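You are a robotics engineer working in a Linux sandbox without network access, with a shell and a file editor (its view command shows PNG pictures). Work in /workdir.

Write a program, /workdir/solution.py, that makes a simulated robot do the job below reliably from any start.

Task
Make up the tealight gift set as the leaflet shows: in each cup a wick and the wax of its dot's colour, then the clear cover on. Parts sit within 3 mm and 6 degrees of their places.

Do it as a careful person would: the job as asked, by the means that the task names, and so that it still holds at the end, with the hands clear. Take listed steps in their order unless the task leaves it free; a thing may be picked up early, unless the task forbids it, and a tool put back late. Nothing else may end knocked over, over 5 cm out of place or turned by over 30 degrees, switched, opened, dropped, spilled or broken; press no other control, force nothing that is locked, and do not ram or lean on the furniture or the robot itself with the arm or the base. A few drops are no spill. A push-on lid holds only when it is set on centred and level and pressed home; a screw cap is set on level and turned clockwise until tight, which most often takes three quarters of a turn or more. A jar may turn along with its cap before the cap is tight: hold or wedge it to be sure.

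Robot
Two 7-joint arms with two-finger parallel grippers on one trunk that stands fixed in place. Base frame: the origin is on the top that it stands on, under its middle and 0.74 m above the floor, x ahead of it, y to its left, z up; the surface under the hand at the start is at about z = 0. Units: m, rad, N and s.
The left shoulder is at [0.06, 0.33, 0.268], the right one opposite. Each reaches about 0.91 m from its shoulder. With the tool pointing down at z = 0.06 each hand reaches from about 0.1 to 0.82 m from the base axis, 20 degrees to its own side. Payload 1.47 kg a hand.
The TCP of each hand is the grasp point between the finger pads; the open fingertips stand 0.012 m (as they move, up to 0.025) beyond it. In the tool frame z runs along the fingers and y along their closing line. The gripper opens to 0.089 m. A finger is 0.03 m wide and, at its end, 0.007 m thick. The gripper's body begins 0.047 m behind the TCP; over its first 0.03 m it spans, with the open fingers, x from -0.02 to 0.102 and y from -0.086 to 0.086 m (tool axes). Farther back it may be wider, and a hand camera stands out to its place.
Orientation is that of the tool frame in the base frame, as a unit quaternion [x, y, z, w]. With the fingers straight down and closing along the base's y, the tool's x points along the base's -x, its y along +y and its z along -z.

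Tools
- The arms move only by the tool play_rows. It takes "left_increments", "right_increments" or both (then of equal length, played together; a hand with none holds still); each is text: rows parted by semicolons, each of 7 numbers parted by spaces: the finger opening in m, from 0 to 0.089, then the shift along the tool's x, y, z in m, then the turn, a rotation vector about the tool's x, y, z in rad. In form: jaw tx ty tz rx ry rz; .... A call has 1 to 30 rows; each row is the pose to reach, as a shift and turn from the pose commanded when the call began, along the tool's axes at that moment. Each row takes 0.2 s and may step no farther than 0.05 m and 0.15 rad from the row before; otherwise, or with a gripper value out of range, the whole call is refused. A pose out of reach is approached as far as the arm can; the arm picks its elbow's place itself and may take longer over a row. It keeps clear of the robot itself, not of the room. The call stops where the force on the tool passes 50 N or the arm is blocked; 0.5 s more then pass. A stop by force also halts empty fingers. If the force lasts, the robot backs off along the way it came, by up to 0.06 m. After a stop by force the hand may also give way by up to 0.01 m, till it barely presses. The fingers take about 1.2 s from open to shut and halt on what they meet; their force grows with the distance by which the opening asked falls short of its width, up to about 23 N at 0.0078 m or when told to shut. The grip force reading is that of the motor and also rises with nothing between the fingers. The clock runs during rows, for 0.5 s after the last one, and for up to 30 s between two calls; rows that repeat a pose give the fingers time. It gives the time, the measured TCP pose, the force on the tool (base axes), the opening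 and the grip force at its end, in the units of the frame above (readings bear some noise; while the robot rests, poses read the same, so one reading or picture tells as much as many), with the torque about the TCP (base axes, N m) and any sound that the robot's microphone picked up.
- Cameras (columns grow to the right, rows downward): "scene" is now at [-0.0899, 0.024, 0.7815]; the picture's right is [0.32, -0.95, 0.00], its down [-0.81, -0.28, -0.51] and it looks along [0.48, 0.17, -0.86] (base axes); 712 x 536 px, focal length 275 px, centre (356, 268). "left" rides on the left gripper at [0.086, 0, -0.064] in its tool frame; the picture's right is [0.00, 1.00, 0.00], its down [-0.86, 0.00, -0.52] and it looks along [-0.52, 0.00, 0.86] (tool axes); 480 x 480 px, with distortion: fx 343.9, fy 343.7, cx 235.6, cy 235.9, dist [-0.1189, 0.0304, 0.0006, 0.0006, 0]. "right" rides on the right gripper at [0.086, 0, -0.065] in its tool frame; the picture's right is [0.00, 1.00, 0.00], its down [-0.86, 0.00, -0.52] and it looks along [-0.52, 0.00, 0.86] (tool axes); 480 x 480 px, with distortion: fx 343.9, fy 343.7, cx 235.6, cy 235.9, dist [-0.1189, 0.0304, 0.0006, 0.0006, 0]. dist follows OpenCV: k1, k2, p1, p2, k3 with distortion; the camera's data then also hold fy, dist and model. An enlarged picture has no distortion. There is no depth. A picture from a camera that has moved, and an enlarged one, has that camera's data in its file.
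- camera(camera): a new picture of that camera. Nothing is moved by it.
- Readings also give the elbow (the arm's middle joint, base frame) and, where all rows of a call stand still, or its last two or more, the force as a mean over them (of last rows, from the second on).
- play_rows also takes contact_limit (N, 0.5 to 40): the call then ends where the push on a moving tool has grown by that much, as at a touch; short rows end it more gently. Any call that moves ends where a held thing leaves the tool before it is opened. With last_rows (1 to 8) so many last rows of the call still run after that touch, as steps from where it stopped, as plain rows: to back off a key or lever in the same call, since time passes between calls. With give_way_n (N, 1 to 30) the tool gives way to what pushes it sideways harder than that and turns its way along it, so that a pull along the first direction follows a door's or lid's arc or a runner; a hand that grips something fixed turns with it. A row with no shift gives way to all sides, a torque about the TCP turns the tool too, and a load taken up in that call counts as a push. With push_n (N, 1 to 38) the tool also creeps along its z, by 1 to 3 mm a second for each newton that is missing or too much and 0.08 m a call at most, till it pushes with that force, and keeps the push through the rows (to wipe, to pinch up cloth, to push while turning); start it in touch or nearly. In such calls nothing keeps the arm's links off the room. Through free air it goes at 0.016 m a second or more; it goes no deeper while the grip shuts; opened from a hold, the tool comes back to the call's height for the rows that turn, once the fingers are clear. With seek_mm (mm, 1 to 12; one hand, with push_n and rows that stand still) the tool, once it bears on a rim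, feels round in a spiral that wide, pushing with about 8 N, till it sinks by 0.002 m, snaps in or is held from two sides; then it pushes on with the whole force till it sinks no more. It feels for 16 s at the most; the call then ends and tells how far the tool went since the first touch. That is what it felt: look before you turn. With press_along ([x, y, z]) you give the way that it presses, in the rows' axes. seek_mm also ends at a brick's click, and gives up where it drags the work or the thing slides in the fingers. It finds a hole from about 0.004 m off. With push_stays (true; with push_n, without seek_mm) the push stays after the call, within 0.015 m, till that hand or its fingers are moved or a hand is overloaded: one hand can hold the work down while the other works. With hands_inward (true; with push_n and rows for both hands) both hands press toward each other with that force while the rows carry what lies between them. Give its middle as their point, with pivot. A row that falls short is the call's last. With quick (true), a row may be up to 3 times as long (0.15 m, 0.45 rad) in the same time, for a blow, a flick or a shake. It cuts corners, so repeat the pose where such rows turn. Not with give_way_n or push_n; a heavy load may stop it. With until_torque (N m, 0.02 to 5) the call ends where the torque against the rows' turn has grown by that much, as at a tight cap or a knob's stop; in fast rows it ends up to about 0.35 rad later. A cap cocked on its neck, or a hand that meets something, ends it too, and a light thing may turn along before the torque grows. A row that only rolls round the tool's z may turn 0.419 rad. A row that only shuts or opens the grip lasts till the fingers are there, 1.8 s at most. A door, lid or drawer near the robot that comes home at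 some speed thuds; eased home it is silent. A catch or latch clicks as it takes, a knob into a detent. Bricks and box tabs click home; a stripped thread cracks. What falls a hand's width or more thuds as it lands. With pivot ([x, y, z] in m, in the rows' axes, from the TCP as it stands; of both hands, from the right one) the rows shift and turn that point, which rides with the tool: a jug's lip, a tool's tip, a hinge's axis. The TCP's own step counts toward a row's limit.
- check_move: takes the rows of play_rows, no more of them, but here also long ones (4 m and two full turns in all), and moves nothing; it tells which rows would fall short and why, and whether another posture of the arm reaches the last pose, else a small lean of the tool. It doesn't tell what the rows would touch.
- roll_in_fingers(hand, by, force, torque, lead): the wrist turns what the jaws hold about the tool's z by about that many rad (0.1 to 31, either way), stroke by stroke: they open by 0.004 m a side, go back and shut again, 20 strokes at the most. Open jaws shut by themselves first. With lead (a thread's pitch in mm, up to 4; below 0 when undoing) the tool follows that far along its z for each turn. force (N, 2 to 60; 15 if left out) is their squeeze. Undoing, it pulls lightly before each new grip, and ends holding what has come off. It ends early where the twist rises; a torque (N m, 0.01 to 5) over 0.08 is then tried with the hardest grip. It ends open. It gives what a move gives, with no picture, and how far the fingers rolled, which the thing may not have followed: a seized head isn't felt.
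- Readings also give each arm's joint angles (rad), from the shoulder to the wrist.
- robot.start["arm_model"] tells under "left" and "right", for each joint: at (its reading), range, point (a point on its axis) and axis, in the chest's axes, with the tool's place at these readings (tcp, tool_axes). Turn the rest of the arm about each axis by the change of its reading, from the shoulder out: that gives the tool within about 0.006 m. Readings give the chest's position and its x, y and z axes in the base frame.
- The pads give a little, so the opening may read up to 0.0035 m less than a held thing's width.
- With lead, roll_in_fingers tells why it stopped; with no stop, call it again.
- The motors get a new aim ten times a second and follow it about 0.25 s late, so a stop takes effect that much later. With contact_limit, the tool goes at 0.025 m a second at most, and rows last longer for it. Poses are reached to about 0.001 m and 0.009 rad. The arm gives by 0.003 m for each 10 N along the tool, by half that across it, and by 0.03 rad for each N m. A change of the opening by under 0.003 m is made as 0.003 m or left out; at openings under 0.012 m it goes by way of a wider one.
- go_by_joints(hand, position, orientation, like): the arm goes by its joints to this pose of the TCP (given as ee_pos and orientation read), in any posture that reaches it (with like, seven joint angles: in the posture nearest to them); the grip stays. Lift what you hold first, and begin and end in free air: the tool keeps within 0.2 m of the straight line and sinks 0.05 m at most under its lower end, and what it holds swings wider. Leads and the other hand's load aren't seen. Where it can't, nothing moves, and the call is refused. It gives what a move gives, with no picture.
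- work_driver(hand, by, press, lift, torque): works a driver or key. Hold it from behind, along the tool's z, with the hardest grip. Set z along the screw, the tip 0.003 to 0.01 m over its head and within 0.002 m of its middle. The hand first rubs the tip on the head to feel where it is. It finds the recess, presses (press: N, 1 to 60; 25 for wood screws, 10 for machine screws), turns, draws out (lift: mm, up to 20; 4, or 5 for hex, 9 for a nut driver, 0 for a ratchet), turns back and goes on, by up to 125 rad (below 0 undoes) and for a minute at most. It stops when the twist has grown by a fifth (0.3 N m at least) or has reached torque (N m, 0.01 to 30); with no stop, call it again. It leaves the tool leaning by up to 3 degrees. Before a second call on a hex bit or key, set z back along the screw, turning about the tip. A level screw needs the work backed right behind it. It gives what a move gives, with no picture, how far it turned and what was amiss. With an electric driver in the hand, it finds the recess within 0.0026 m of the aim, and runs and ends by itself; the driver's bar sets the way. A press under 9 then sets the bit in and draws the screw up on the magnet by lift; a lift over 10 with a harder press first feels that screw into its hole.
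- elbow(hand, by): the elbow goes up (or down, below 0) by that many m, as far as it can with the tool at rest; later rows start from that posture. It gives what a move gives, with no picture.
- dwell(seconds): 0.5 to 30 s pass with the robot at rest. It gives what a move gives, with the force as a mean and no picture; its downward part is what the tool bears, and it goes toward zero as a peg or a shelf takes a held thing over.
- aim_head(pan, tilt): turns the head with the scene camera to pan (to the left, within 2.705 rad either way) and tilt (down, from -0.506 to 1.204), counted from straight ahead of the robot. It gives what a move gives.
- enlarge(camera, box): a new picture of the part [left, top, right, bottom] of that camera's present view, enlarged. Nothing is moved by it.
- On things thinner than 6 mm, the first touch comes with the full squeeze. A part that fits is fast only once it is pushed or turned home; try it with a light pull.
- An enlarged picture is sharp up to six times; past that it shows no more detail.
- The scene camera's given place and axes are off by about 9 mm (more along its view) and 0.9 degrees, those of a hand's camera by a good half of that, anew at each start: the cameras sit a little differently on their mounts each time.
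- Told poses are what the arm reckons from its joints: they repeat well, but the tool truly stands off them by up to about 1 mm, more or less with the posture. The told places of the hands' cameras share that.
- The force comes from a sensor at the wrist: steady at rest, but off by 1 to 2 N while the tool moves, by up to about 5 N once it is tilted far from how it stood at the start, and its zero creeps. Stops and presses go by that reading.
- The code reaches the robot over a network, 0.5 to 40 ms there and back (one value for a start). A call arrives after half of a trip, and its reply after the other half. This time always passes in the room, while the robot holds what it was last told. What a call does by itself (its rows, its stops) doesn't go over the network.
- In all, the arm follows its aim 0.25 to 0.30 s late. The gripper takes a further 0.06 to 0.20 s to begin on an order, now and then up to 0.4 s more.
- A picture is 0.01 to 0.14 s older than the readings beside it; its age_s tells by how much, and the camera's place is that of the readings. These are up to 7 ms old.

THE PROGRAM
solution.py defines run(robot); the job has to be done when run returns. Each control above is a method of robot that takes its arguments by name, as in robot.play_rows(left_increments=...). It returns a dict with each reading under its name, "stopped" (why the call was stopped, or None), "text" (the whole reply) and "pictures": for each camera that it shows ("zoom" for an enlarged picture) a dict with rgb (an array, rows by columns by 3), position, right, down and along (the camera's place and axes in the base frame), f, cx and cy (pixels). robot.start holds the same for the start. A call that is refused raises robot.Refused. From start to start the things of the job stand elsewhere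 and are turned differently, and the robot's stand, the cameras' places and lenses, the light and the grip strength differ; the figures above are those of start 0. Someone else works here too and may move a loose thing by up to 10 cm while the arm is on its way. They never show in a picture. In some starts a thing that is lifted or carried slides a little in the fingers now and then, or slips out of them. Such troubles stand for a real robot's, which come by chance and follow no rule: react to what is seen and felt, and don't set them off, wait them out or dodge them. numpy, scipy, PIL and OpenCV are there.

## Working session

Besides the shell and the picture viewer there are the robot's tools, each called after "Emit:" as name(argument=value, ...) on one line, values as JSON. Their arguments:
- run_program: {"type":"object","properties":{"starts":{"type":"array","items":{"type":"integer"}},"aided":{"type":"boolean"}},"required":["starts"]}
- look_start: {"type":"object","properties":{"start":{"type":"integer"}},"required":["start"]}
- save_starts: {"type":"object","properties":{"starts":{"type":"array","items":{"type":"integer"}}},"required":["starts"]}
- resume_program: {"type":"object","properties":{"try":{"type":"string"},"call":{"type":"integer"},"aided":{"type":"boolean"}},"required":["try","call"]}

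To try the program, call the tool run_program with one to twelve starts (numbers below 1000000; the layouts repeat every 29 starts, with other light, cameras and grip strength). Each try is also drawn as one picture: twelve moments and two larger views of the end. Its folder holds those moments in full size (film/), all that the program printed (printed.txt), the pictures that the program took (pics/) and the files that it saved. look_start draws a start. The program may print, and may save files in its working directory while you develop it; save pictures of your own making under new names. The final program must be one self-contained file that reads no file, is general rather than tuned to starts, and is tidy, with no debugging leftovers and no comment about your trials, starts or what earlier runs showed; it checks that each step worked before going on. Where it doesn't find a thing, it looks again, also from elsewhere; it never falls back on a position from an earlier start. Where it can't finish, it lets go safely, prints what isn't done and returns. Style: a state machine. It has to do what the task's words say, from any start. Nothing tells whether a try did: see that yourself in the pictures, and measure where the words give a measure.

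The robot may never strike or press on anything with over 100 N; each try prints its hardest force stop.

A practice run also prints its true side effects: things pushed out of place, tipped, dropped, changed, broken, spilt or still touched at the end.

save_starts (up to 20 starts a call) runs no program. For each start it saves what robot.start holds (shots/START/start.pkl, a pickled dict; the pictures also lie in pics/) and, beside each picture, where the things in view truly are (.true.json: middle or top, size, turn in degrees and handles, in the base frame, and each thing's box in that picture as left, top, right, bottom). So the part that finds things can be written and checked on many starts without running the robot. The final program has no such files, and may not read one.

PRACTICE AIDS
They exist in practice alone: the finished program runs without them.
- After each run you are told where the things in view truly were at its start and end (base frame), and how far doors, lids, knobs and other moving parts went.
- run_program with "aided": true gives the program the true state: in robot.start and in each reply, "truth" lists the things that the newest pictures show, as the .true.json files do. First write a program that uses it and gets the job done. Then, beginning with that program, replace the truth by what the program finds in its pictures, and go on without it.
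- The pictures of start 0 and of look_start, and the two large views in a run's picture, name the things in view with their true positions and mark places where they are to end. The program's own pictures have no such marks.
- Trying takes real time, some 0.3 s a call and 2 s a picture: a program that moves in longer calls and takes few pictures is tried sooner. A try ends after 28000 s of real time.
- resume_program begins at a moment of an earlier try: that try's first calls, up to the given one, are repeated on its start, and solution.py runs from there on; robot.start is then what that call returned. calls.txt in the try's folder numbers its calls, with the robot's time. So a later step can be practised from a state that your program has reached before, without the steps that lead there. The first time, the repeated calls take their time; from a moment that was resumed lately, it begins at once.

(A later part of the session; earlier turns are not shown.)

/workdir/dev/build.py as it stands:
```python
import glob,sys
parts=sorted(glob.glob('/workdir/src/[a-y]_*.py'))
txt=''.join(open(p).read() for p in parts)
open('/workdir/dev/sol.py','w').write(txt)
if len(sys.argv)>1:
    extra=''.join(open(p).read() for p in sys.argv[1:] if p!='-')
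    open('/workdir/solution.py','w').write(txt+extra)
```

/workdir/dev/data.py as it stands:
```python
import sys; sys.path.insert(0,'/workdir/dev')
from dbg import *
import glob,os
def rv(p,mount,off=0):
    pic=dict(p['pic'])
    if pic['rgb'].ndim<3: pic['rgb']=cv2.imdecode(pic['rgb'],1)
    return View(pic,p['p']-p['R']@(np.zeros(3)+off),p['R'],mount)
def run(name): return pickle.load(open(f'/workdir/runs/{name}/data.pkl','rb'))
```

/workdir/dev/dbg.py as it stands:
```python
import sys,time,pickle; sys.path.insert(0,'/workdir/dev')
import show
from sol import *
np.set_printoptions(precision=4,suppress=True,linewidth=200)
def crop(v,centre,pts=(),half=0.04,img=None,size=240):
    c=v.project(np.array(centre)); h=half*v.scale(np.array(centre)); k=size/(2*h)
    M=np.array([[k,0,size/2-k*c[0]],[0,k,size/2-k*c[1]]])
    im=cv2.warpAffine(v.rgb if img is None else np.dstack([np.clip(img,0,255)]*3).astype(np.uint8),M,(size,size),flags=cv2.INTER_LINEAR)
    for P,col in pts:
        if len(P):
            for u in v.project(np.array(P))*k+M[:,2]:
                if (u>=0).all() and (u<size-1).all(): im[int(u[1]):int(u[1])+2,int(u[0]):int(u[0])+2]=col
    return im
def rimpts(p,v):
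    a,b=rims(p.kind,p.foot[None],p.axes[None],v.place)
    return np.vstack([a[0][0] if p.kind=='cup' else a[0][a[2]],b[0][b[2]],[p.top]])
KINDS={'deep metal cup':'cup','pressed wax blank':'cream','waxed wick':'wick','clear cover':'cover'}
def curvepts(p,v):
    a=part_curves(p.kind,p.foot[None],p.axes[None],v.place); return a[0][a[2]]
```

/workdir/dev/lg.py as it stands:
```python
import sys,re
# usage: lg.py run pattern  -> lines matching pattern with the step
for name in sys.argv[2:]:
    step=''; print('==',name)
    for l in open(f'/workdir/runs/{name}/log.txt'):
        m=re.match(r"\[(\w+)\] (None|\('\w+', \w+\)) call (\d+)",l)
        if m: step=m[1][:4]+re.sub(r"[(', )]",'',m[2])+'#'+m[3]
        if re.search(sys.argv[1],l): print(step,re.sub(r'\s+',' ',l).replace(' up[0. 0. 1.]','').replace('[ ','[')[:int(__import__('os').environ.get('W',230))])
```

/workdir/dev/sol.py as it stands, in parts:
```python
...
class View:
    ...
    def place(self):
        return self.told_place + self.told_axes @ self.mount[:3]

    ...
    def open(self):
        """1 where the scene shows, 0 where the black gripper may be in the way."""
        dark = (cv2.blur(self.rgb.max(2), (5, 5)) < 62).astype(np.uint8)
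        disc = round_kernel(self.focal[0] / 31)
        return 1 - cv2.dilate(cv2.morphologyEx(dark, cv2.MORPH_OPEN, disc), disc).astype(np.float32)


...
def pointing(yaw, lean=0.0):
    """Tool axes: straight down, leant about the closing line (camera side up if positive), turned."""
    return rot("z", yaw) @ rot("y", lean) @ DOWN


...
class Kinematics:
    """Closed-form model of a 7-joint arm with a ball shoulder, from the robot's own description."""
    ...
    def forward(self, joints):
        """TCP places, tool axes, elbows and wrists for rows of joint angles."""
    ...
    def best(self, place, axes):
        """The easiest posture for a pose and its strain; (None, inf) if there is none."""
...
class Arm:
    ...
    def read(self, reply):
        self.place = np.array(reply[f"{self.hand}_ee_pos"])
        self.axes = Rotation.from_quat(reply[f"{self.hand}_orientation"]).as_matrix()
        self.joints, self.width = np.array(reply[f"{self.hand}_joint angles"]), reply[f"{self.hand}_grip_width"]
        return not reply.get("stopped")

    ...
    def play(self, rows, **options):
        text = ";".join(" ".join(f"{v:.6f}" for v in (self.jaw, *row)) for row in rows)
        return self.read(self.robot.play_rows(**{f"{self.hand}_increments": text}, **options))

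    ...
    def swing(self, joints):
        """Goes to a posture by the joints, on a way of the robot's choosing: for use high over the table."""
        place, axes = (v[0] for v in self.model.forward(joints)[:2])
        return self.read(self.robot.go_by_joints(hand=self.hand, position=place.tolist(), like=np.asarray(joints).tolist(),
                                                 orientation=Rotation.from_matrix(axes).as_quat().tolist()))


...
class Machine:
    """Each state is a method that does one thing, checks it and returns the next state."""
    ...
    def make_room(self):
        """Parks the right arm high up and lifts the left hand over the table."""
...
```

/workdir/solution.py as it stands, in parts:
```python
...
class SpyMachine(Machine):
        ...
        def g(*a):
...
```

Emit:
run_program(starts=[146,166,169,150], aided=true)

```text
start 146: the program ran to its end; ended at 3133 s after 1557 calls; force stops 0; side effects: none; picture: runs/014_start146/film.png
truly, at the start (base frame, m): tealight holder middle [0.248, 0.122, 0.012], turned -6.0 degrees; deep metal cup middle [0.252, 0.238, 0.019], turned 148.0 degrees; pressed wax blank middle [0.261, -0.175, 0.021], turned 175.0 degrees; deep metal cup middle [0.244, 0.363, 0.019], turned 167.0 degrees; pressed wax blank middle [0.316, -0.208, 0.021], turned 95.0 degrees; deep metal cup middle [0.344, 0.371, 0.019], turned 139.0 degrees; waxed wick middle [0.467, 0.295, 0.004], turned -65.0 degrees; pressed wax blank middle [0.299, -0.057, 0.019], turned -130.0 degrees; deep metal cup middle [0.416, 0.342, 0.019], turned 99.0 degrees; pressed wax blank middle [0.387, -0.03, 0.012], turned -37.0 degrees; clear cover middle [0.401, -0.185, 0.032], turned -90.0 degrees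; gift set leaflet middle [0.606, 0.092, 0.133], turned -89.0 degrees; wax board middle [0.325, -0.185, 0.005], turned -90.0 degrees; cup board middle [0.325, 0.345, 0.005], turned -90.0 degrees; folded teal t-shirt middle [0.379, -0.479, 0.029], turned -89.0 degrees; folded teal t-shirt middle [0.396, -0.474, 0.009], turned -91.0 degrees
truly, at the end (base frame, m): tealight holder middle [0.248, 0.122, 0.012], turned -6.0 degrees; deep metal cup middle [0.325, 0.119, 0.026], turned -2.0 degrees; pressed wax blank middle [0.261, -0.175, 0.021], turned 175.0 degrees; deep metal cup middle [0.223, 0.13, 0.026], turned 152.0 degrees; pressed wax blank middle [0.316, -0.208, 0.021], turned 95.0 degrees; deep metal cup middle [0.173, 0.134, 0.026], turned 79.0 degrees; pressed wax blank middle [0.299, -0.057, 0.019], turned -130.0 degrees; deep metal cup middle [0.274, 0.125, 0.026], turned -41.0 degrees; pressed wax blank middle [0.387, -0.03, 0.012], turned -37.0 degrees; clear cover middle [0.401, -0.185, 0.032], turned -90.0 degrees; teal t-shirt middle [0.323, 0.634, 0.05], its own corners (two of the hem, then the upper outer ends) [[0.422, 0.591, 0.006], [0.39, 0.61, 0.005], [0.42, 0.674, 0.035], [0.42, 0.659, 0.008]], the middle of its top edge [0.264, 0.656, 0.082], 12% lying open; washing basket middle [0.32, 0.64, 0.043], turned -90.0 degrees; cup board middle [0.325, 0.345, 0.005], turned -90.0 degrees
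the cup at the cream dot: the move was cut short
the wick at the cream dot: the part is not where it was
the wick at the cream dot: the part is not where it was
the wick at the cream dot: the part is not where it was
the wick at the cream dot: the part is not where it was
the wick at the cream dot: the part is not where it was
the wick at the cream dot: the part is not where it was
the wick at the purple dot: the part is not where it was
the wick at the purple dot: no such part is in sight
CAP
calls 1557 real 3659

start 166: the program ran to its end; ended at 1361 s after 850 calls; force stops 0; side effects: none; picture: runs/014_start166/film.png
truly, at the start (base frame, m): tealight holder middle [0.252, 0.283, 0.012], turned 2.0 degrees; deep metal cup middle [0.362, 0.503, 0.019], turned 147.0 degrees; waxed wick middle [0.13, 0.606, 0.004], turned 93.0 degrees; pressed wax blank middle [0.204, 0.083, 0.021], turned -31.0 degrees; deep metal cup middle [0.171, 0.483, 0.019], turned 22.0 degrees; waxed wick middle [0.254, 0.603, 0.028], turned -65.0 degrees; pressed wax blank middle [0.27, -0.054, 0.021], turned 123.0 degrees; deep metal cup middle [0.227, 0.399, 0.019], turned -106.0 degrees; waxed wick middle [0.335, 0.609, 0.028], turned -107.0 degrees; pressed wax blank middle [0.21, -0.008, 0.021], turned 81.0 degrees; deep metal cup middle [0.288, 0.497, 0.019], turned 174.0 degrees; waxed wick middle [0.301, 0.611, 0.028], turned 63.0 degrees; pressed wax blank middle [0.327, 0.119, 0.012], turned -34.0 degrees; clear cover middle [0.351, -0.035, 0.032], turned -90.0 degrees; folded teal t-shirt middle [0.329, -0.329, 0.029], turned -89.0 degrees; folded teal t-shirt middle [0.346, -0.324, 0.009], turned -91.0 degrees
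truly, at the end (base frame, m): tealight holder middle [0.252, 0.283, 0.012], turned 2.0 degrees; deep metal cup middle [0.226, 0.287, 0.026], turned 117.0 degrees; waxed wick middle [0.328, 0.29, 0.038], turned 6.0 degrees; pressed wax blank middle [0.175, 0.286, 0.031], turned 14.0 degrees; deep metal cup middle [0.328, 0.291, 0.026], turned -24.0 degrees; pressed wax blank middle [0.226, 0.287, 0.031], turned -104.0 degrees; deep metal cup middle [0.277, 0.29, 0.026], turned -119.0 degrees; pressed wax blank middle [0.277, 0.289, 0.031], turned -91.0 degrees; deep metal cup middle [0.175, 0.286, 0.026], turned 129.0 degrees; pressed wax blank middle [0.327, 0.291, 0.031], turned -110.0 degrees; clear cover middle [0.24, -0.041, 0.032], turned 119.0 degrees; gift set leaflet middle [0.545, 0.165, 0.133], turned -95.0 degrees; cup board middle [0.272, 0.503, 0.005], turned -89.0 degrees
the cover: the holder has been moved
the cover: the holder is not in sight
the cover: the holder has been moved
the cover: the part can't be taken so that it goes on its seat
Not done: the cover.
calls 850 real 1854

start 169: the program ran to its end; ended at 1124 s after 678 calls; force stops 1, the hardest at 50 N; side effects: none; picture: runs/014_start169/film.png
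truly, at the start (base frame, m): tealight holder middle [0.323, 0.299, 0.012], turned -177.0 degrees; deep metal cup middle [0.318, 0.507, 0.019], turned 157.0 degrees; waxed wick middle [0.375, 0.62, 0.004], turned -5.0 degrees; pressed wax blank middle [0.215, 0.115, 0.012], turned 28.0 degrees; pressed wax blank middle [0.257, -0.087, 0.021], turned -136.0 degrees; deep metal cup middle [0.289, 0.411, 0.019], turned 140.0 degrees; waxed wick middle [0.333, 0.604, 0.019], turned 12.0 degrees; pressed wax blank middle [0.261, 0.007, 0.021], turned 180.0 degrees; deep metal cup middle [0.391, 0.493, 0.019], turned -36.0 degrees; waxed wick middle [0.405, 0.56, 0.028], turned 53.0 degrees; pressed wax blank middle [0.317, 0.072, 0.021], turned 21.0 degrees; clear cover middle [0.401, -0.035, 0.032], turned -90.0 degrees; cup board middle [0.307, 0.486, 0.005], turned -95.0 degrees; wax board middle [0.325, -0.035, 0.005], turned -90.0 degrees; gift set leaflet middle [0.58, 0.255, 0.133], turned -93.0 degrees; teal t-shirt middle [0.323, 0.784, 0.05], its own corners (two of the hem, then the upper outer ends) [[0.422, 0.741, 0.006], [0.39, 0.76, 0.005], [0.42, 0.824, 0.035], [0.42, 0.809, 0.008]], the middle of its top edge [0.264, 0.806, 0.082], 12% lying open
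truly, at the end (base frame, m): tealight holder middle [0.277, 0.329, 0.012], turned -176.0 degrees; deep metal cup middle [0.303, 0.326, 0.026], turned -55.0 degrees; waxed wick middle [0.353, 0.33, 0.038], turned -83.0 degrees; pressed wax blank middle [0.215, 0.115, 0.012], turned 28.0 degrees; deep metal cup middle [0.354, 0.33, 0.026], turned -110.0 degrees; waxed wick middle [0.303, 0.327, 0.038], turned -97.0 degrees; pressed wax blank middle [0.303, 0.327, 0.031], turned 118.0 degrees; deep metal cup middle [0.201, 0.32, 0.026], turned 115.0 degrees; waxed wick middle [0.253, 0.323, 0.038], turned 115.0 degrees; pressed wax blank middle [0.252, 0.323, 0.031], turned -111.0 degrees; deep metal cup middle [0.252, 0.323, 0.026], turned -61.0 degrees; waxed wick middle [0.201, 0.321, 0.038], turned 27.0 degrees; pressed wax blank middle [0.202, 0.321, 0.031], turned 20.0 degrees; clear cover middle [0.401, -0.035, 0.032], turned -90.0 degrees; cup board middle [0.306, 0.49, 0.005], turned -95.0 degrees; gift set leaflet middle [0.58, 0.255, 0.133], turned -93.0 degrees
the wax at the cream dot: the move was cut short
the wax at the cream dot: the move was cut short
the wax at the cream dot: the move was cut short
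the wax at the cream dot: the move was cut short
the wax at the cream dot: the move was cut short
the wax at the cream dot: the move was cut short
the wax at the cream dot: the move was cut short
the wax at the cream dot: the move was cut short
the wax at the cream dot: the move was cut short
the wax at the cream dot: the move was cut short
the wax at the cream dot: the move was cut short
Not done: the wax at the cream dot, the wax at the pink dot, the cover.
calls 678 real 1469

start 150: the program ran to its end; ended at 1180 s after 732 calls; force stops 0; side effects: none; picture: runs/014_start150/film.png
truly, at the start (base frame, m): tealight holder middle [0.323, 0.173, 0.012], turned 159.0 degrees; deep metal cup middle [0.272, 0.308, 0.01], turned -138.0 degrees; pressed wax blank middle [0.322, -0.066, 0.021], turned 90.0 degrees; deep metal cup middle [0.421, 0.302, 0.01], turned -53.0 degrees; pressed wax blank middle [0.288, 0.043, 0.018], turned -69.0 degrees; deep metal cup middle [0.244, 0.393, 0.019], turned 56.0 degrees; waxed wick middle [0.465, 0.396, 0.004], turned -63.0 degrees; pressed wax blank middle [0.259, -0.119, 0.021], turned -154.0 degrees; deep metal cup middle [0.355, 0.458, 0.019], turned -35.0 degrees; pressed wax blank middle [0.26, -0.054, 0.021], turned -115.0 degrees; clear cover middle [0.401, -0.085, 0.032], turned -90.0 degrees; wax board middle [0.325, -0.085, 0.005], turned -90.0 degrees; folded teal t-shirt middle [0.379, -0.379, 0.029], turned -89.0 degrees; folded teal t-shirt middle [0.396, -0.374, 0.009], turned -91.0 degrees; gift set leaflet middle [0.59, 0.233, 0.133], turned -97.0 degrees; cup board middle [0.325, 0.445, 0.005], turned -90.0 degrees
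truly, at the end (base frame, m): tealight holder middle [0.323, 0.173, 0.012], turned 159.0 degrees; deep metal cup middle [0.393, 0.14, 0.026], turned 72.0 degrees; waxed wick middle [0.299, 0.177, 0.038], turned 70.0 degrees; pressed wax blank middle [0.393, 0.14, 0.031], turned -4.0 degrees; deep metal cup middle [0.346, 0.158, 0.026], turned -157.0 degrees; waxed wick middle [0.251, 0.195, 0.038], turned 60.0 degrees; pressed wax blank middle [0.345, 0.158, 0.031], turned 167.0 degrees; deep metal cup middle [0.298, 0.177, 0.026], turned 12.0 degrees; waxed wick middle [0.394, 0.14, 0.038], turned 99.0 degrees; pressed wax blank middle [0.298, 0.177, 0.031], turned -64.0 degrees; deep metal cup middle [0.251, 0.195, 0.026], turned -21.0 degrees; waxed wick middle [0.345, 0.159, 0.038], turned 150.0 degrees; pressed wax blank middle [0.251, 0.195, 0.031], turned -145.0 degrees; clear cover middle [0.322, 0.168, 0.039], turned 159.0 degrees; cup board middle [0.325, 0.445, 0.005], turned -90.0 degrees; gift set leaflet middle [0.59, 0.233, 0.133], turned -97.0 degrees
the wax at the pink dot: the fingers missed the part
The gift set is made up.
calls 732 real 1565
```

```bash
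cd /workdir; python3 dev/lg.py 'SETBACK|stop|REFUSED|travel|Trace|Error|set down|sunk|touched' 014_start169 | head -24; grep -n "wax', [0-9])" -A4 runs/014_start169/log.txt | tail -62 | head -36 | cut -c1-260
```

```text
== 014_start169
caliNone#39  travel to [0.319 0.2585 0.112 ] left [-0.0001 0.0003 -0. -0.0047 0.0031 0.0021] q [-0.66 -1.3 1.38 2.75 0.81 1.19 1.23] plan [0.51 -0.36 0.09 2.78 -0.53 0.98 2.31] 
insecup2#141  #146 play_rows stop: stopped in row 3 (left hand): it sank and bears again, or is held from two sides; the commanded pose is now the measured one [] p [0.301, 0.2893, 0.0499] F [-0.3, 0.1, 1.4] w 0.0401 ["left joints allow a turn
set_wick1#343  set down [0.3346 0.4599 0.0465] [-0.4918 -0.284 -0.8231] 0.407 <wick [317.5 450. 28.9] up[-0.12 -0.07 0.99] t8 s0.76> 
set_wick1#343  touched [-0.0002 -0.0001 -0.0009] 
graswick0#400  sunk [-0.0001 -0. -0.0023] 
set_wick0#412  set down [0.3215 0.4943 0.0363] [0.1064 -0.1842 -0.9771] 3.923 <wick [322.5 492.5 13.4] up[0.49 -0.86 -0.16] t99 s0.73> 
set_wick0#412  touched [0.0002 0.0002 0.0003] 
graswick0#429  sunk [0.0004 -0.0006 0. ] 
set_wick0#442  set down [0.3399 0.5025 0.0417] [-0.3932 -0.227 -0.891 ] 0.677 <wick [322.5 492.5 29.3] up[-0.24 -0.14 0.96] t16 s0.78 err[0.5 -2.5 16.3] t99> 
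set_wick0#442  touched [0.0005 0.0002 0.0001] 
veriwax1#607  #608 play_rows stop: stopped in row 9 (left hand): the force on the tool passed its limit at 50 N (the readings are from after the stop); the commanded [] p [0.2265, 0.3025, 0.0377] F [-1.0, 0.3, 15.4] w 0.0615 
veriwax1#607  travel to [0.3345 0.2829 0.1378] left [-0.0461 0.0305 -0.1379 0.5545 -0.3772 -0.4592] q [-1.26 1.25 1.54 2.65 -1.03 1.8 -1.74] plan [0.19 -0.56 -0.02 2.82 -0.01 0.87 -2.44] 
veriwax1#607  !! SETBACK the move was cut short w 0.0615 
survwax1#612  travel to [0.38 0.1494 0.1945] left [0.1781 -0.0865 -0.187 0.9584 -0.0299 0.2209] q [-1.84 0.84 1.59 2.77 -0.24 1.5 -1.15] plan [0.39 -0.4 -0.08 2.61 0.53 0.86 -1.59] 
survwax1#612  !! SETBACK the move was cut short w 0.0884 
survwax1#638  travel to [0.27 0.6506 0.1945] left [-0.3019 0.0702 -0.2778 -1.1557 -1.3672 2.3277] q [-1.84 0.83 1.6 2.77 -0.24 1.5 -1.14] plan [-0.98 -0.47 0.08 2.72 -0.44 0.58 1.01] 
survwax1#638  !! SETBACK the move was cut short w 0.0884 
survwax1#641  travel to [0.38 0.6506 0.1945] left [-0.2811 0.0081 -0.3675 -1.1476 -1.3736 2.3344] q [-1.83 0.83 1.59 2.78 -0.24 1.5 -1.13] plan [-0.77 -0.17 0.09 2.43 -0.55 0.67 1.3 ] 
survwax1#641  !! SETBACK the move was cut short w 0.0884 
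survwax1#644  travel to [0.38 0.2494 0.1945] left [0.1409 -0.1333 -0.1054 0.7037 -0.3275 0.1343] q [-2.23 0.84 1.65 2.68 -0.23 1.6 -1.55] plan [0.05 -0.45 -0.07 2.62 0.49 1.04 -1.85] 
survwax1#644  !! SETBACK the move was cut short w 0.0884 
survwax1#662  travel to [0.38 0.7494 0.1945] left [-0.227 0.0047 -0.4147 0.712 -0.3231 0.1421] q [-2.22 0.83 1.64 2.68 -0.23 1.59 -1.55] plan [-1.11 0.55 0.11 1.37 0.18 1.6 -2.6 ] 
survwax1#662  !! SETBACK the move was cut short w 0.0884 
163-   holder [ 0.3234  0.2919 -3.0758 -0.0004] 0.821 [([0.323, 0.297, 0.012], -176.0)]
164-   held <purple [ 2.   0.  29.9] up[-0.15  0.   -0.99] t171 s0.97> <purple [ 0.5 -0.  30.7] up[-0.15  0.01 -0.99] t171 s1.00> world <purple [297.2 290.5  92. ] up[-0.  0.  1.] t0 s0.97 err[ 1.2 -0.5 -0. ] t0><purple [295.6 290.6  91.5] up[-0.   -0.01  1.  
165:[insert] ('wax', 2) call 555 clock 936 real 1238 cpu 173
166-   inserted [ 0.0007 -0.0007 -0.0006] [0.0004 0.0003 0.    ] 
167:[verify] ('wax', 2) call 564 clock 948 real 1254 cpu 173
168:   examined ('wax', 2) 0.675 <purple [298.9 289.9  29.8] up[0.02 0.   1.  ] t1 s0.85 err[-0.1 -0.1 -1.2] t0> [ 1.1321 -0.4165 -0.3922] 
169-   examined ('wick', 2) 0.675 <wick [297.8 290.3  37.2] up[0. 0. 1.] t0 s0.00 err[-1.2 -0.7 -0.8] t0> [0. 0. 0.] 
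170-   examined ('cup', 2) 0.675 <cup [297.8 290.3  24.7] up[0. 0. 1.] t0 s0.00 err[-1.2  0.3 -1.3] t0> [0. 0. 0.] 
171:[locate] ('wax', 1) call 574 clock 958 real 1265 cpu 175
172-   located <cream [255.6 -88.2  21. ] up[0. 0. 1.] t0 s1.00 err[-1.4 -1.2  0. ] t0> 
173:[grasp] ('wax', 1) call 581 clock 976 real 1281 cpu 176
174-   pick [ 0.2556 -0.0882  0.0505] [ 0.  0. -1.] 0.021 <cream [ 0.   0.  29.5] up[ 0.  0. -1.] t180 s1.00> 
175-   shift [0.0003 0.0005 0.    ] 0.716 
176:[carry] ('wax', 1) call 593 clock 998 real 1309 cpu 178
177-   holder [ 0.3241  0.2899 -3.0738  0.0001] 0.869 [([0.323, 0.297, 0.012], -176.0)]
178-   held <cream [-0.6  0.  30.4] up[-0.  0. -1.] t180 s1.00> <cream [-0.  -0.1 28.9] up[-0.01  0.   -1.  ] t179 s0.95> world <cream [348.4 292.6  91.9] up[0. 0. 1.] t0 s1.00 err[ 1.4 -1.4 -1.1] t1><cream [347.9 292.3  93.4] up[0.01 0.01 1.  ] t1 s0.95 err[ 
179:[insert] ('wax', 1) call 598 clock 1006 real 1325 cpu 179
180-   inserted [-0.0002 -0.0002 -0.0003] [ 0.0003 -0.0002  0.    ] 
181:[verify] ('wax', 1) call 607 clock 1019 real 1342 cpu 179
182-   #608 play_rows stop: stopped in row 9 (left hand): the force on the tool passed its limit at 50 N (the readings are from after the stop); the commanded [] p [0.2265, 0.3025, 0.0377] F [-1.0, 0.3, 15.4] w 0.0615 
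183-   travel to [0.3345 0.2829 0.1378] left [-0.0461  0.0305 -0.1379  0.5545 -0.3772 -0.4592] q [-1.26  1.25  1.54  2.65 -1.03  1.8  -1.74] plan [ 0.19 -0.56 -0.02  2.82 -0.01  0.87 -2.44]
184-  !! SETBACK the move was cut short w 0.0615
185:[recover] ('wax', 1) call 608 clock 1022 real 1351 cpu 180
186:[survey] ('wax', 1) call 612 clock 1027 real 1360 cpu 180
187-   travel to [0.38   0.1494 0.1945] left [ 0.1781 -0.0865 -0.187   0.9584 -0.0299  0.2209] q [-1.84  0.84  1.59  2.77 -0.24  1.5  -1.15] plan [ 0.39 -0.4  -0.08  2.61  0.53  0.86 -1.59]
188-  !! SETBACK the move was cut short w 0.0884
189:[recover] ('wax', 1) call 636 clock 1072 real 1404 cpu 181
190:[survey] ('wax', 1) call 638 clock 1074 real 1405 cpu 181
191-   travel to [0.27   0.6506 0.1945] left [-0.3019  0.0702 -0.2778 -1.1557 -1.3672  2.3277] q [-1.84  0.83  1.6   2.77 -0.24  1.5  -1.14] plan [-0.98 -0.47  0.08  2.72 -0.44  0.58  1.01]
192-  !! SETBACK the move was cut short w 0.0884
193:[recover] ('wax', 1) call 639 clock 1075 real 1407 cpu 181
194:[survey] ('wax', 1) call 641 clock 1076 real 1409 cpu 181
195-   travel to [0.38   0.6506 0.1945] left [-0.2811  0.0081 -0.3675 -1.1476 -1.3736  2.3344] q [-1.83  0.83  1.59  2.78 -0.24  1.5  -1.13] plan [-0.77 -0.17  0.09  2.43 -0.55  0.67  1.3 ]
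196-  !! SETBACK the move was cut short w 0.0884
197:[recover] ('wax', 1) call 642 clock 1077 real 1411 cpu 182
198:[survey] ('wax', 1) call 644 clock 1079 real 1413 cpu 182
```

```bash
cd /workdir/dev && python3 - <<'E'
from data import *
np.set_printoptions(precision=2)
D=run('014_start169'); K=Kinematics(D['start'],'left'); print(K.limits.T)
for d in D['data']:
    if 555<=d['call']<=612:
        for q0,qg,q1,p,R,r in d.get('moves',[])[:3]:
            print(d['state'][:4],d['call'],'from',q0,'plan',qg,'got',q1,'p',p,'elb',K.forward(q1)[2][0])
E
sed -n 590,612p ../runs/014_start169/calls.txt | cut -c1-200
```

```text
[[-3.05 -2.02 -3.05 -0.05 -3.05 -1.66 -3.05]
 [ 3.05  2.06  3.05  3.16  3.05  3.11  3.05]]
veri 564 from [ 0.18 -0.49 -0.04  2.84  0.02  0.94  0.13] plan [ 0.17 -0.65 -0.01  2.88 -0.01  0.91  0.16] got [ 0.17 -0.65 -0.02  2.88 -0.01  0.92  0.16] p [0.32 0.29 0.14] elb [-0.07  0.35  0.53]
veri 564 from [ 0.17 -0.65 -0.02  2.88 -0.01  0.92  0.16] plan [ 0.08 -0.75  0.01  2.94  0.01  0.96  1.66] got [-0.18 -0.78  0.29  2.93  0.25  0.98  1.47] p [0.3  0.31 0.14] elb [-0.1   0.29  0.51]
loca 574 from [-0.18 -0.78  0.29  2.93  0.25  0.98  1.47] plan [ 1.14  0.07 -0.04  2.26  0.    0.81  2.15] got [ 0.15  0.13  0.96  2.25 -0.14  0.82  2.26] p [ 0.26 -0.07  0.13] elb [0.12 0.28 0.55]
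loca 574 from [ 0.15  0.13  0.96  2.26 -0.14  0.82  2.25] plan [ 1.02  0.06  0.14  2.28 -0.01  0.81 -2.5 ] got [-0.26  0.77  1.58  2.21 -0.88  1.13 -1.86] p [ 0.24 -0.08  0.13] elb [0.27 0.33 0.48]
gras 581 from [-0.26  0.78  1.58  2.21 -0.89  1.13 -1.87] plan [ 1.07  0.16  0.07  2.25 -0.02  0.74  0.1 ] got [-0.97 -0.33  2.08  2.23  0.4   0.8  -0.2 ] p [ 0.26 -0.09  0.1 ] elb [0.03 0.21 0.54]
carr 593 from [-0.95 -0.3   2.05  2.22  0.37  0.81 -0.18] plan [ 0.48 -0.49 -0.38  2.81 -0.24  0.81 -2.57] got [-1.66  1.47  1.94  2.69 -1.19  1.63 -1.81] p [0.35 0.29 0.12] elb [0.08 0.62 0.32]
veri 607 from [-1.67  1.45  1.9   2.71 -1.23  1.59 -1.81] plan [ 0.19 -0.56 -0.02  2.82 -0.01  0.87 -2.44] got [-1.26  1.25  1.54  2.65 -1.03  1.8  -1.74] p [0.33 0.28 0.14] elb [0.19 0.58 0.36]
surv 612 from [-1.24  1.21  1.73  2.57 -0.85  1.9  -1.75] plan [-1.11  0.55  0.11  1.37  0.18  1.6  -2.6 ] got [-1.8   1.35  1.73  1.3  -0.95  1.96 -1.91] p [0.38 0.75 0.19] elb [0.05 0.62 0.34]
surv 612 from [-1.8   1.35  1.73  1.3  -0.95  1.96 -1.91] plan [-2.3   0.2   1.26  2.05  0.04  1.42 -2.6 ] got [-2.3   1.45  1.89  1.95 -0.87  1.93 -1.73] p [0.27 0.65 0.19] elb [-0.09  0.58  0.32]
surv 612 from [-2.3   1.45  1.89  1.95 -0.87  1.93 -1.73] plan [-1.76  0.02  0.98  2.13  0.31  1.34 -2.47] got [-2.07  1.4   1.86  2.06 -0.83  1.71 -1.46] p [0.38 0.55 0.19] elb [-0.03  0.61  0.33]
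590 995.4 s play_rows
591 996.3 s play_rows
592 997.3 s play_rows
593 998.5 s play_rows
594 1002.0 s play_rows
595 1005.1 s play_rows
596 1006.1 s dwell
597 1006.1 s camera
598 1006.2 s enlarge
599 1007.7 s play_rows
600 1009.2 s play_rows
601 1010.1 s play_rows
602 1011.9 s play_rows
603 1013.2 s play_rows
604 1015.6 s play_rows
605 1017.1 s play_rows
606 1018.0 s play_rows
607 1019.4 s play_rows
608 1021.9 s play_rows
609 1023.6 s play_rows
610 1024.6 s play_rows
611 1025.7 s play_rows
612 1026.9 s play_rows
```

```bash
cd /workdir && grep -c go_by runs/012_start116/calls.txt runs/010_start2*/calls.txt; grep -E "REFUSED|travel|stop:|SETBACK" runs/012_start116/log.txt | grep -v "as was asked" | head -12 | cut -c1-330; grep -n "def swing" -B2 -A22 runs/012_start116/solution.py | head -60; cd dev; python3 - <<'E'
from data import *
np.set_printoptions(precision=2)
for n in ['013_start116','013_start117','013_start126','014_start146','014_start150','014_start166','014_start169']:
    D=run(n); K=Kinematics(D['start'],'left')
    M=[m for d in D['data'] for m in d.get('moves',[])]
    q=np.array([m[2] for m in M]); g=np.array([m[1] for m in M])
    e=np.linalg.norm(K.forward(q)[2]-K.forward(g)[2],axis=1); roll=np.array([abs(m[1][6]-m[0][6]) for m in M])
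    print(n,len(M),'elbow err pct',np.percentile(e,[50,75,90,100]),'|q3|',np.percentile(abs(q[:,2]),[50,75,90,100]),'elb z min',K.forward(q)[2][:,2].min().round(2),'roll',np.percentile(roll,[50,75,90]),'|q7 plan|>2.2',(abs(g[:,6])>2.2).mean().round(2))
E
```

```text
runs/012_start116/calls.txt:1
runs/010_start20/calls.txt:75
runs/010_start21/calls.txt:263
runs/010_start22/calls.txt:180
runs/010_start24/calls.txt:405
   travel to [0.38   0.2494 0.1945] left [-0.0007 -0.0001 -0.0004  0.004   0.0081 -0.0049] q [ 1.1  -0.89 -1.03  2.62 -0.37  0.99 -1.14] plan [ 0.02 -0.45 -0.04  2.62  0.51  1.04 -1.86]
   travel to [0.38   0.4494 0.1945] left [ 0.      0.0004 -0.0005  0.0028 -0.0036  0.0006] q [ 0.99 -1.18 -1.26  2.33 -0.64  1.42 -1.4 ] plan [-0.35 -0.21 -0.24  2.37  0.34  1.25 -2.3 ]
   travel to [0.27   0.5494 0.1945] left [ 0.0001 -0.0001 -0.0001  0.0007  0.0005  0.0031] q [ 0.65 -1.32 -1.22  2.3  -0.7   1.7  -1.64] plan [-0.68 -0.23 -0.29  2.36  0.19  1.38 -2.6 ]
   travel to [0.38   0.6494 0.1945] left [-0.0004 -0.0001 -0.0011  0.0003 -0.0005 -0.0014] q [ 1.12 -1.16 -1.48  1.77 -0.71  1.68 -1.78] plan [-0.8   0.26 -0.14  1.81  0.3   1.46 -2.6 ]
   travel to [0.27   0.7494 0.1945] left [ 0.0001  0.      0.0008 -0.0017  0.0009  0.0011] q [ 0.97 -1.02 -1.64  1.6  -0.65  1.76 -2.16] plan [-1.78  0.46  0.73  1.64 -0.08  1.55 -2.6 ]
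   travel to [0.2862 0.2987 0.112 ] left [-0.0002 -0.0017 -0.0009  0.0043 -0.0022 -0.004 ] q [ 0.78 -0.88 -1.13  2.85 -0.37  1.06 -1.77] plan [-0.14 -0.45 -0.09  2.84  0.42  1.08 -2.43]
   travel to [0.1904 0.2564 0.1166] left [ 0.0127 -0.0425 -0.0036  0.1655  0.0297  0.0994] q [-0.65 -0.73  0.74  2.83 -2.46 -0.83 -1.94] plan [-0.97 -1.01  0.92  2.91 -2.32 -1.16 -2.34]
  !! SETBACK the move was cut short w 0.0403
   travel to [0.38   0.5494 0.1945] left [ 0.0004  0.0002  0.0003 -0.0017  0.0036  0.0011] q [-0.47  0.01 -0.31  2.13  0.32  1.34 -2.48] plan [-1.76  0.02  0.98  2.13  0.31  1.34 -2.47]
   travel to [0.27   0.6494 0.1945] left [ 0.0003 -0.0006 -0.0003 -0.0028 -0.0036 -0.0006] q [-0.46  0.09 -0.67  2.04  0.24  1.46 -2.79] plan [ 1.04 -1.85 -0.98  1.91 -1.1   2.27 -1.52]
   travel to [0.1899 0.2565 0.1166] left [ 0.0011 -0.0003  0.0002  0.      0.0028 -0.006 ] q [ 1.07 -1.57 -0.69  3.16 -0.69  1.56  1.6 ] plan [-1.21 -1.36  0.99  2.96 -2.17 -1.46  2.6 ]
   #126 play_rows stop: None [] p [0.1945, 0.2532, 0.0886] F [0.1, -0.1, 0.0] w 0.04 clock: 260.4
1175-        return self.play(np.zeros((2, 6)))
1176-
1177:    def swing(self, joints):
1178-        """Goes to a posture by the joints, on a way of the robot's choosing: for use high over the table."""
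1179-        place, axes = (v[0] for v in self.model.forward(joints)[:2])
1180-        return self.read(self.robot.go_by_joints(hand=self.hand, position=place.tolist(), like=np.asarray(joints).tolist(),
1181-                                                 orientation=Rotation.from_matrix(axes).as_quat().tolist()))
1182-
1183-
1184-# ---------------------------------------------------------------- the scene and its clearance
1185-
1186-ROBOT_COLUMNS = ((0.06, 0.33, 0.07), (-0.02, 0.0, 0.08), (0.06, -0.33, 0.09))
1187-WALLS = (0.645, -0.5)
1188-
1189-
1190-def hand_spheres(opening):
1191-    """Rows (x, y, z, radius) of spheres that enclose the hand, in the tool frame."""
1192-    half, tip = opening / 2, fingertip(opening)
1193-    side = np.vstack([
1194-        grid([-0.0142, 0.0142], [half + 0.001, half + 0.006], [tip - 0.001], [0.0005]),
1195-        grid(np.linspace(-0.0115, 0.0115, 5), [half + 0.0035], tip - np.arange(0.0036, 0.02, 0.005), [0.0036]),
1196-        grid([-0.009, 0, 0.009], [half + 0.0065], tip - np.array([0.0255, 0.033, 0.0405]), [0.0065]),
1197-        np.linspace([0, half + 0.013, tip - 0.05, 0.014], [0, half + 0.031, -0.066, 0.017], 4),
1198-        [[0, half / 2 + 0.04, -0.082, 0.02], [0, 0.02, -0.067, 0.023], [0.075, 0.015, -0.09, 0.032],
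1199-         [0, 0.025, -0.11, 0.044], [-0.06, 0.015, -0.13, 0.032]]])
013_start116 117 elbow err pct [0.04 0.14 0.22 0.31] |q3| [0.41 0.89 1.15 1.73] elb z min 0.34 roll [0.85 1.7  2.62] |q7 plan|>2.2 0.3
013_start117 112 elbow err pct [0.06 0.12 0.19 0.33] |q3| [0.5  0.79 1.   1.83] elb z min 0.32 roll [0.72 1.61 2.98] |q7 plan|>2.2 0.3
013_start126 100 elbow err pct [0.05 0.13 0.18 0.31] |q3| [0.51 0.69 0.97 2.13] elb z min 0.35 roll [0.94 1.79 2.73] |q7 plan|>2.2 0.21
014_start146 388 elbow err pct [0.07 0.14 0.21 0.44] |q3| [0.56 0.9  1.21 2.42] elb z min 0.24 roll [1.   1.71 2.53] |q7 plan|>2.2 0.24
014_start150 125 elbow err pct [0.03 0.08 0.17 0.31] |q3| [0.36 0.69 1.06 2.  ] elb z min 0.37 roll [1.03 1.62 2.82] |q7 plan|>2.2 0.27
014_start166 150 elbow err pct [0.04 0.08 0.15 0.34] |q3| [0.44 0.83 1.16 1.76] elb z min 0.36 roll [0.67 1.52 2.69] |q7 plan|>2.2 0.23
014_start169 119 elbow err pct [0.04 0.17 0.27 0.41] |q3| [0.48 1.13 1.64 2.32] elb z min 0.29 roll [1.05 1.7  3.28] |q7 plan|>2.2 0.29
```

```bash
cd /workdir && ls runs/010_start24; for s in 13 20 21 22 24 8; do echo == $s; grep -hE "go_by_joints" runs/010_start$s/log.txt | sed -E 's/#[0-9]+//' | cut -c1-200 | sort | uniq -c | sort -rn | head -3; done; grep -h -iE "travel|off by|ended" runs/010_start24/log.txt | head -8 | cut -c1-250
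```

```text
calls.txt
data.pkl
film
film.png
log.txt
pics
printed.txt
solution.py
== 13
      1     go_by_joints stop: stopped (left hand): the held thing left the tool; the commanded pose is now the measured one [] p [0.1773, 0.5224, 0.2473] F [0.6, 0.2, 0.4] w 0.0348 
      1     go_by_joints stop: stopped (left hand): the force on the tool passed its limit at 56 N (the readings are from after the stop); the commanded pose is  [] p [0.6132, 0.4091, 0.3147] F [-1.9, -0.3, 0
      1     go_by_joints REFUSED it found no way there; nothing moved {'hand': 'left', 'position': [0.188705275707264, 0.18326504198006904, 0.11609953435413317], 'like': [0.230510033007171, -1.180666285904068
== 20
== 21
== 22
== 24
      2     go_by_joints REFUSED it found no way there; nothing moved {'hand': 'left', 'position': [0.5154786762409084, 0.3879648979083648, 0.37361064155679014], 'like': [-0.10600945848740953, -0.584356337819
      1     go_by_joints stop: stopped (left hand): the force on the tool passed its limit at 58 N (the readings are from after the stop); the commanded pose is  [] p [0.305, 0.6019, 0.0365] F [-0.6, -3.3, 4.
      1     go_by_joints stop: stopped (left hand): the force on the tool passed its limit at 50 N (the readings are from after the stop); the commanded pose is  [] p [0.1903, 0.6292, 0.1054] F [0.1, -1.1, 0.
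== 8
```

```bash
cd /workdir && cat > dev/exp.py <<'E'

np.set_printoptions(precision=2,suppress=True,linewidth=200)
def run(robot):
    m=Machine(robot); m.make_room(); a=m.arm; K=a.model; log=open('log.txt','w')
    def show(t,o=None):
        o=o or robot.dwell(seconds=0.5); a.read(o); print(t,a.joints,'elb',K.forward(a.joints)[2][0],'p',a.place.round(3),'t',round(o['clock']),o.get('stopped') or '',file=log)
    def home(p,q7):
        q=K.best(np.array(p),pointing(np.pi))[0]; q[6]=q7; a.swing(q); show(f'home {p}')
    def roll(by,step):
        n=int(abs(by)/step)+1
        for rows in np.array_split(np.arange(1,n+1),n//25+1):
            k=np.arange(1,len(rows)+1)*by/n
            a.play(np.c_[np.zeros((len(k),5)),k])
        show(f'roll {by} step {step}')
    def elbow(by=0.3): show(f'elbow {by}',robot.elbow(hand='left',by=by))
    home([0.27,-0.03,0.25],1.5); roll(-3,0.1); elbow(); roll(3,0.1); elbow()
    home([0.27,-0.03,0.25],1.5); roll(-3,0.4); roll(-1,0.4); elbow(); roll(5,0.4); elbow()
    home([0.33,0.3,0.22],1.5); roll(-3,0.1); elbow(); roll(3,0.1); elbow(); roll(-3,0.4); roll(-1,0.4); elbow()
    home([0.3,0.1,0.3],0)
    for tw in ([-0.97,-0.33,2.08,2.1,0.4,0.7,-0.2],[-1.66,1.3,1.94,2.5,-1.19,1.5,-1.8]):
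        q=np.array(tw); p,R=(v[0] for v in K.forward(q)[:2]); print('twist at',p,file=log)
        a.swing(q); show('twisted'); elbow(); elbow()
        try: a.swing(K.best(a.place,a.axes)[0]); show('swung')
        except robot.Refused as e: print(e,file=log)
E
python3 dev/build.py dev/exp.py; cd dev; python3 - <<'E'
from data import *
K=Kinematics(run('014_start169')['start'],'left')
print(K.forward(np.array([[-0.97,-0.33,2.08,2.1,0.4,0.7,-0.2],[-1.66,1.3,1.94,2.5,-1.19,1.5,-1.8]]))[0])
E
```

```text
[[ 0.2789 -0.1593  0.1583]
 [ 0.4254  0.3279  0.1559]]
```

```bash
cd /workdir && sed -i 's/\[-0.97,-0.33,2.08,2.1,0.4,0.7,-0.2\],\[-1.66,1.3,1.94,2.5,-1.19,1.5,-1.8\]/[-0.97,-0.33,2.08,1.95,0.4,1.1,-0.2],[-1.66,1.05,1.94,2.45,-0.95,1.55,-1.8]/' dev/exp.py && python3 dev/build.py dev/exp.py; cd dev; python3 - <<'E'
from data import *
K=Kinematics(run('014_start169')['start'],'left')
p,R=K.forward(np.array([[-0.97,-0.33,2.08,1.95,0.4,1.1,-0.2],[-1.66,1.05,1.94,2.45,-0.95,1.55,-1.8]]))[:2]; print(p,R[:,:,2])
E
```

```text
[[ 0.2259 -0.1425  0.1805]
 [ 0.3866  0.3378  0.1549]] [[-0.0772  0.0052 -0.997 ]
 [-0.1221  0.1094 -0.9865]]
```

Emit:
run_program(starts=[146], aided=true)

```text
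start 146: the program ran to its end; ended at 103 s after 54 calls; force stops 0; side effects: none; picture: runs/015_start146/film.png
truly, at the start (base frame, m): tealight holder middle [0.248, 0.122, 0.012], turned -6.0 degrees; deep metal cup middle [0.252, 0.238, 0.019], turned 148.0 degrees; pressed wax blank middle [0.261, -0.175, 0.021], turned 175.0 degrees; deep metal cup middle [0.244, 0.363, 0.019], turned 167.0 degrees; pressed wax blank middle [0.316, -0.208, 0.021], turned 95.0 degrees; deep metal cup middle [0.344, 0.371, 0.019], turned 139.0 degrees; waxed wick middle [0.467, 0.295, 0.004], turned -65.0 degrees; pressed wax blank middle [0.299, -0.057, 0.019], turned -130.0 degrees; deep metal cup middle [0.416, 0.342, 0.019], turned 99.0 degrees; pressed wax blank middle [0.387, -0.03, 0.012], turned -37.0 degrees; clear cover middle [0.401, -0.185, 0.032], turned -90.0 degrees; gift set leaflet middle [0.606, 0.092, 0.133], turned -89.0 degrees; wax board middle [0.325, -0.185, 0.005], turned -90.0 degrees; cup board middle [0.325, 0.345, 0.005], turned -90.0 degrees; folded teal t-shirt middle [0.379, -0.479, 0.029], turned -89.0 degrees; folded teal t-shirt middle [0.396, -0.474, 0.009], turned -91.0 degrees
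truly, at the end (base frame, m): tealight holder middle [0.248, 0.122, 0.012], turned -6.0 degrees; deep metal cup middle [0.252, 0.238, 0.019], turned 148.0 degrees; pressed wax blank middle [0.261, -0.175, 0.021], turned 175.0 degrees; deep metal cup middle [0.244, 0.363, 0.019], turned 167.0 degrees; pressed wax blank middle [0.316, -0.208, 0.021], turned 95.0 degrees; deep metal cup middle [0.344, 0.371, 0.019], turned 139.0 degrees; waxed wick middle [0.467, 0.295, 0.004], turned -65.0 degrees; pressed wax blank middle [0.299, -0.057, 0.019], turned -130.0 degrees; deep metal cup middle [0.416, 0.342, 0.019], turned 99.0 degrees; pressed wax blank middle [0.387, -0.03, 0.012], turned -37.0 degrees; clear cover middle [0.401, -0.185, 0.032], turned -90.0 degrees; cup board middle [0.325, 0.345, 0.005], turned -90.0 degrees; teal t-shirt middle [0.323, 0.634, 0.05], its own corners (two of the hem, then the upper outer ends) [[0.422, 0.591, 0.006], [0.39, 0.61, 0.005], [0.42, 0.674, 0.035], [0.42, 0.659, 0.008]], the middle of its top edge [0.264, 0.656, 0.082], 12% lying open; gift set leaflet middle [0.606, 0.092, 0.133], turned -89.0 degrees; washing basket middle [0.32, 0.64, 0.043], turned -90.0 degrees
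```

```bash
cd /workdir && cat runs/015_start146/log.txt | sed 's/  */ /g'
```

```text
home [0.27, -0.03, 0.25] [ 1. -0.19 0.04 2.18 0.01 1.15 1.49] elb [0.06 0.33 0.57] p [ 0.27 -0.03 0.25] t 13 
roll -3 step 0.1 [-0.63 -1.07 1.15 2.1 0.93 1.63 3.06] elb [-0.11 0.15 0.43] p [ 0.27 -0.03 0.25] t 20 
elbow 0.3 [-0.63 -1.07 1.15 2.1 0.93 1.63 3.06] elb [-0.11 0.15 0.43] p [ 0.27 -0.03 0.25] t 21 
roll 3 step 0.1 [-0.18 -0.44 1.07 2.16 0.41 1.23 0.48] elb [-0.03 0.27 0.54] p [ 0.27 -0.03 0.25] t 30 
elbow 0.3 [ 0.08 -0.31 0.87 2.17 0.25 1.18 0.61] elb [0. 0.29 0.56] p [ 0.27 -0.03 0.25] t 31 
home [0.27, -0.03, 0.25] [ 1. -0.19 0.04 2.18 0.01 1.15 1.49] elb [0.06 0.33 0.57] p [ 0.27 -0.03 0.25] t 33 
roll -3 step 0.4 [-0.63 -1.06 1.16 2.09 0.93 1.63 3.06] elb [-0.11 0.15 0.43] p [ 0.27 -0.03 0.25] t 37 
roll -1 step 0.4 [-0.63 -1.06 1.16 2.09 0.93 1.63 3.06] elb [-0.11 0.15 0.43] p [ 0.27 -0.03 0.25] t 39 
elbow 0.3 [-0.63 -1.06 1.16 2.09 0.93 1.63 3.06] elb [-0.11 0.15 0.43] p [ 0.27 -0.03 0.25] t 40 
roll 5 step 0.4 [ 0.21 -0.27 0.76 2.18 0.2 1.17 -1.36] elb [0.01 0.3 0.56] p [ 0.27 -0.03 0.25] t 44 
elbow 0.3 [ 0.77 -0.2 0.26 2.18 0.05 1.15 -1.23] elb [0.05 0.33 0.57] p [ 0.27 -0.03 0.25] t 45 
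home [0.33, 0.3, 0.22] [ 0.07 -0.71 0.04 2.67 0.03 1.18 1.49] elb [-0.09 0.34 0.52] p [0.33 0.3 0.22] t 50 
roll -3 step 0.1 [-1.9 -2.02 0.67 2.48 1.09 2.46 3.06] elb [0.18 0.07 0.18] p [0.33 0.3 0.22] t 58 
elbow 0.3 [-1.9 -2.02 0.67 2.48 1.09 2.46 3.06] elb [0.18 0.07 0.18] p [0.33 0.3 0.22] t 59 
roll 3 step 0.1 [-1.22 -1.35 0.87 2.57 0.86 1.73 0.53] elb [0. 0.05 0.37] p [0.33 0.3 0.22] t 67 
elbow 0.3 [-0.21 -0.73 0.27 2.66 0.19 1.2 1.24] elb [-0.09 0.28 0.52] p [0.33 0.3 0.22] t 69 
roll -3 step 0.4 [-1.9 -2.02 0.67 2.48 1.09 2.46 3.06] elb [0.18 0.07 0.18] p [0.33 0.3 0.22] t 72 
roll -1 step 0.4 [-1.9 -2.01 0.67 2.47 1.08 2.47 3.07] elb [0.18 0.07 0.18] p [0.33 0.3 0.22] t 74 
elbow 0.3 [-1.9 -2.01 0.67 2.47 1.08 2.47 3.07] elb [0.18 0.07 0.18] p [0.33 0.3 0.22] t 75 
home [0.3, 0.1, 0.3] [ 0.71 -0.5 0.04 2.31 0.02 1.33 -0.01] elb [-0.01 0.39 0.55] p [0.3 0.1 0.3] t 80 
twist at [ 0.23 -0.14 0.18]
twisted [-0.93 -0.35 2.03 1.95 0.43 1.11 -0.22] elb [0.02 0.2 0.54] p [ 0.23 -0.14 0.18] t 84 
elbow 0.3 [-1.07 -0.28 2.21 1.96 0.33 1.08 -0.15] elb [0.04 0.21 0.54] p [ 0.23 -0.14 0.18] t 85 
elbow 0.3 [-1.38 -0.2 2.55 1.96 0.21 1.05 -0.06] elb [0.07 0.22 0.55] p [ 0.23 -0.14 0.18] t 86 
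swung [1.16 0.17 0.04 1.97 0.07 1.03 0.03] elb [0.1 0.24 0.55] p [ 0.23 -0.14 0.18] t 91 
twist at [0.39 0.34 0.16]
twisted [-1.66 1.06 1.94 2.45 -0.95 1.56 -1.8 ] elb [0.09 0.58 0.43] p [0.39 0.34 0.15] t 96 
elbow 0.3 [-2.37 0.37 2.44 2.52 -0.38 1.08 -2.3 ] elb [0.03 0.4 0.56] p [0.39 0.34 0.15] t 98 
elbow 0.3 [-2.67 0.31 2.73 2.53 -0.26 1.05 -2.4 ] elb [0.03 0.37 0.56] p [0.39 0.34 0.15] t 99 
swung [ 0. -0.29 0.04 2.54 -0.11 1.02 -2.52] elb [0.03 0.33 0.56] p [0.39 0.34 0.15] t 103 
```

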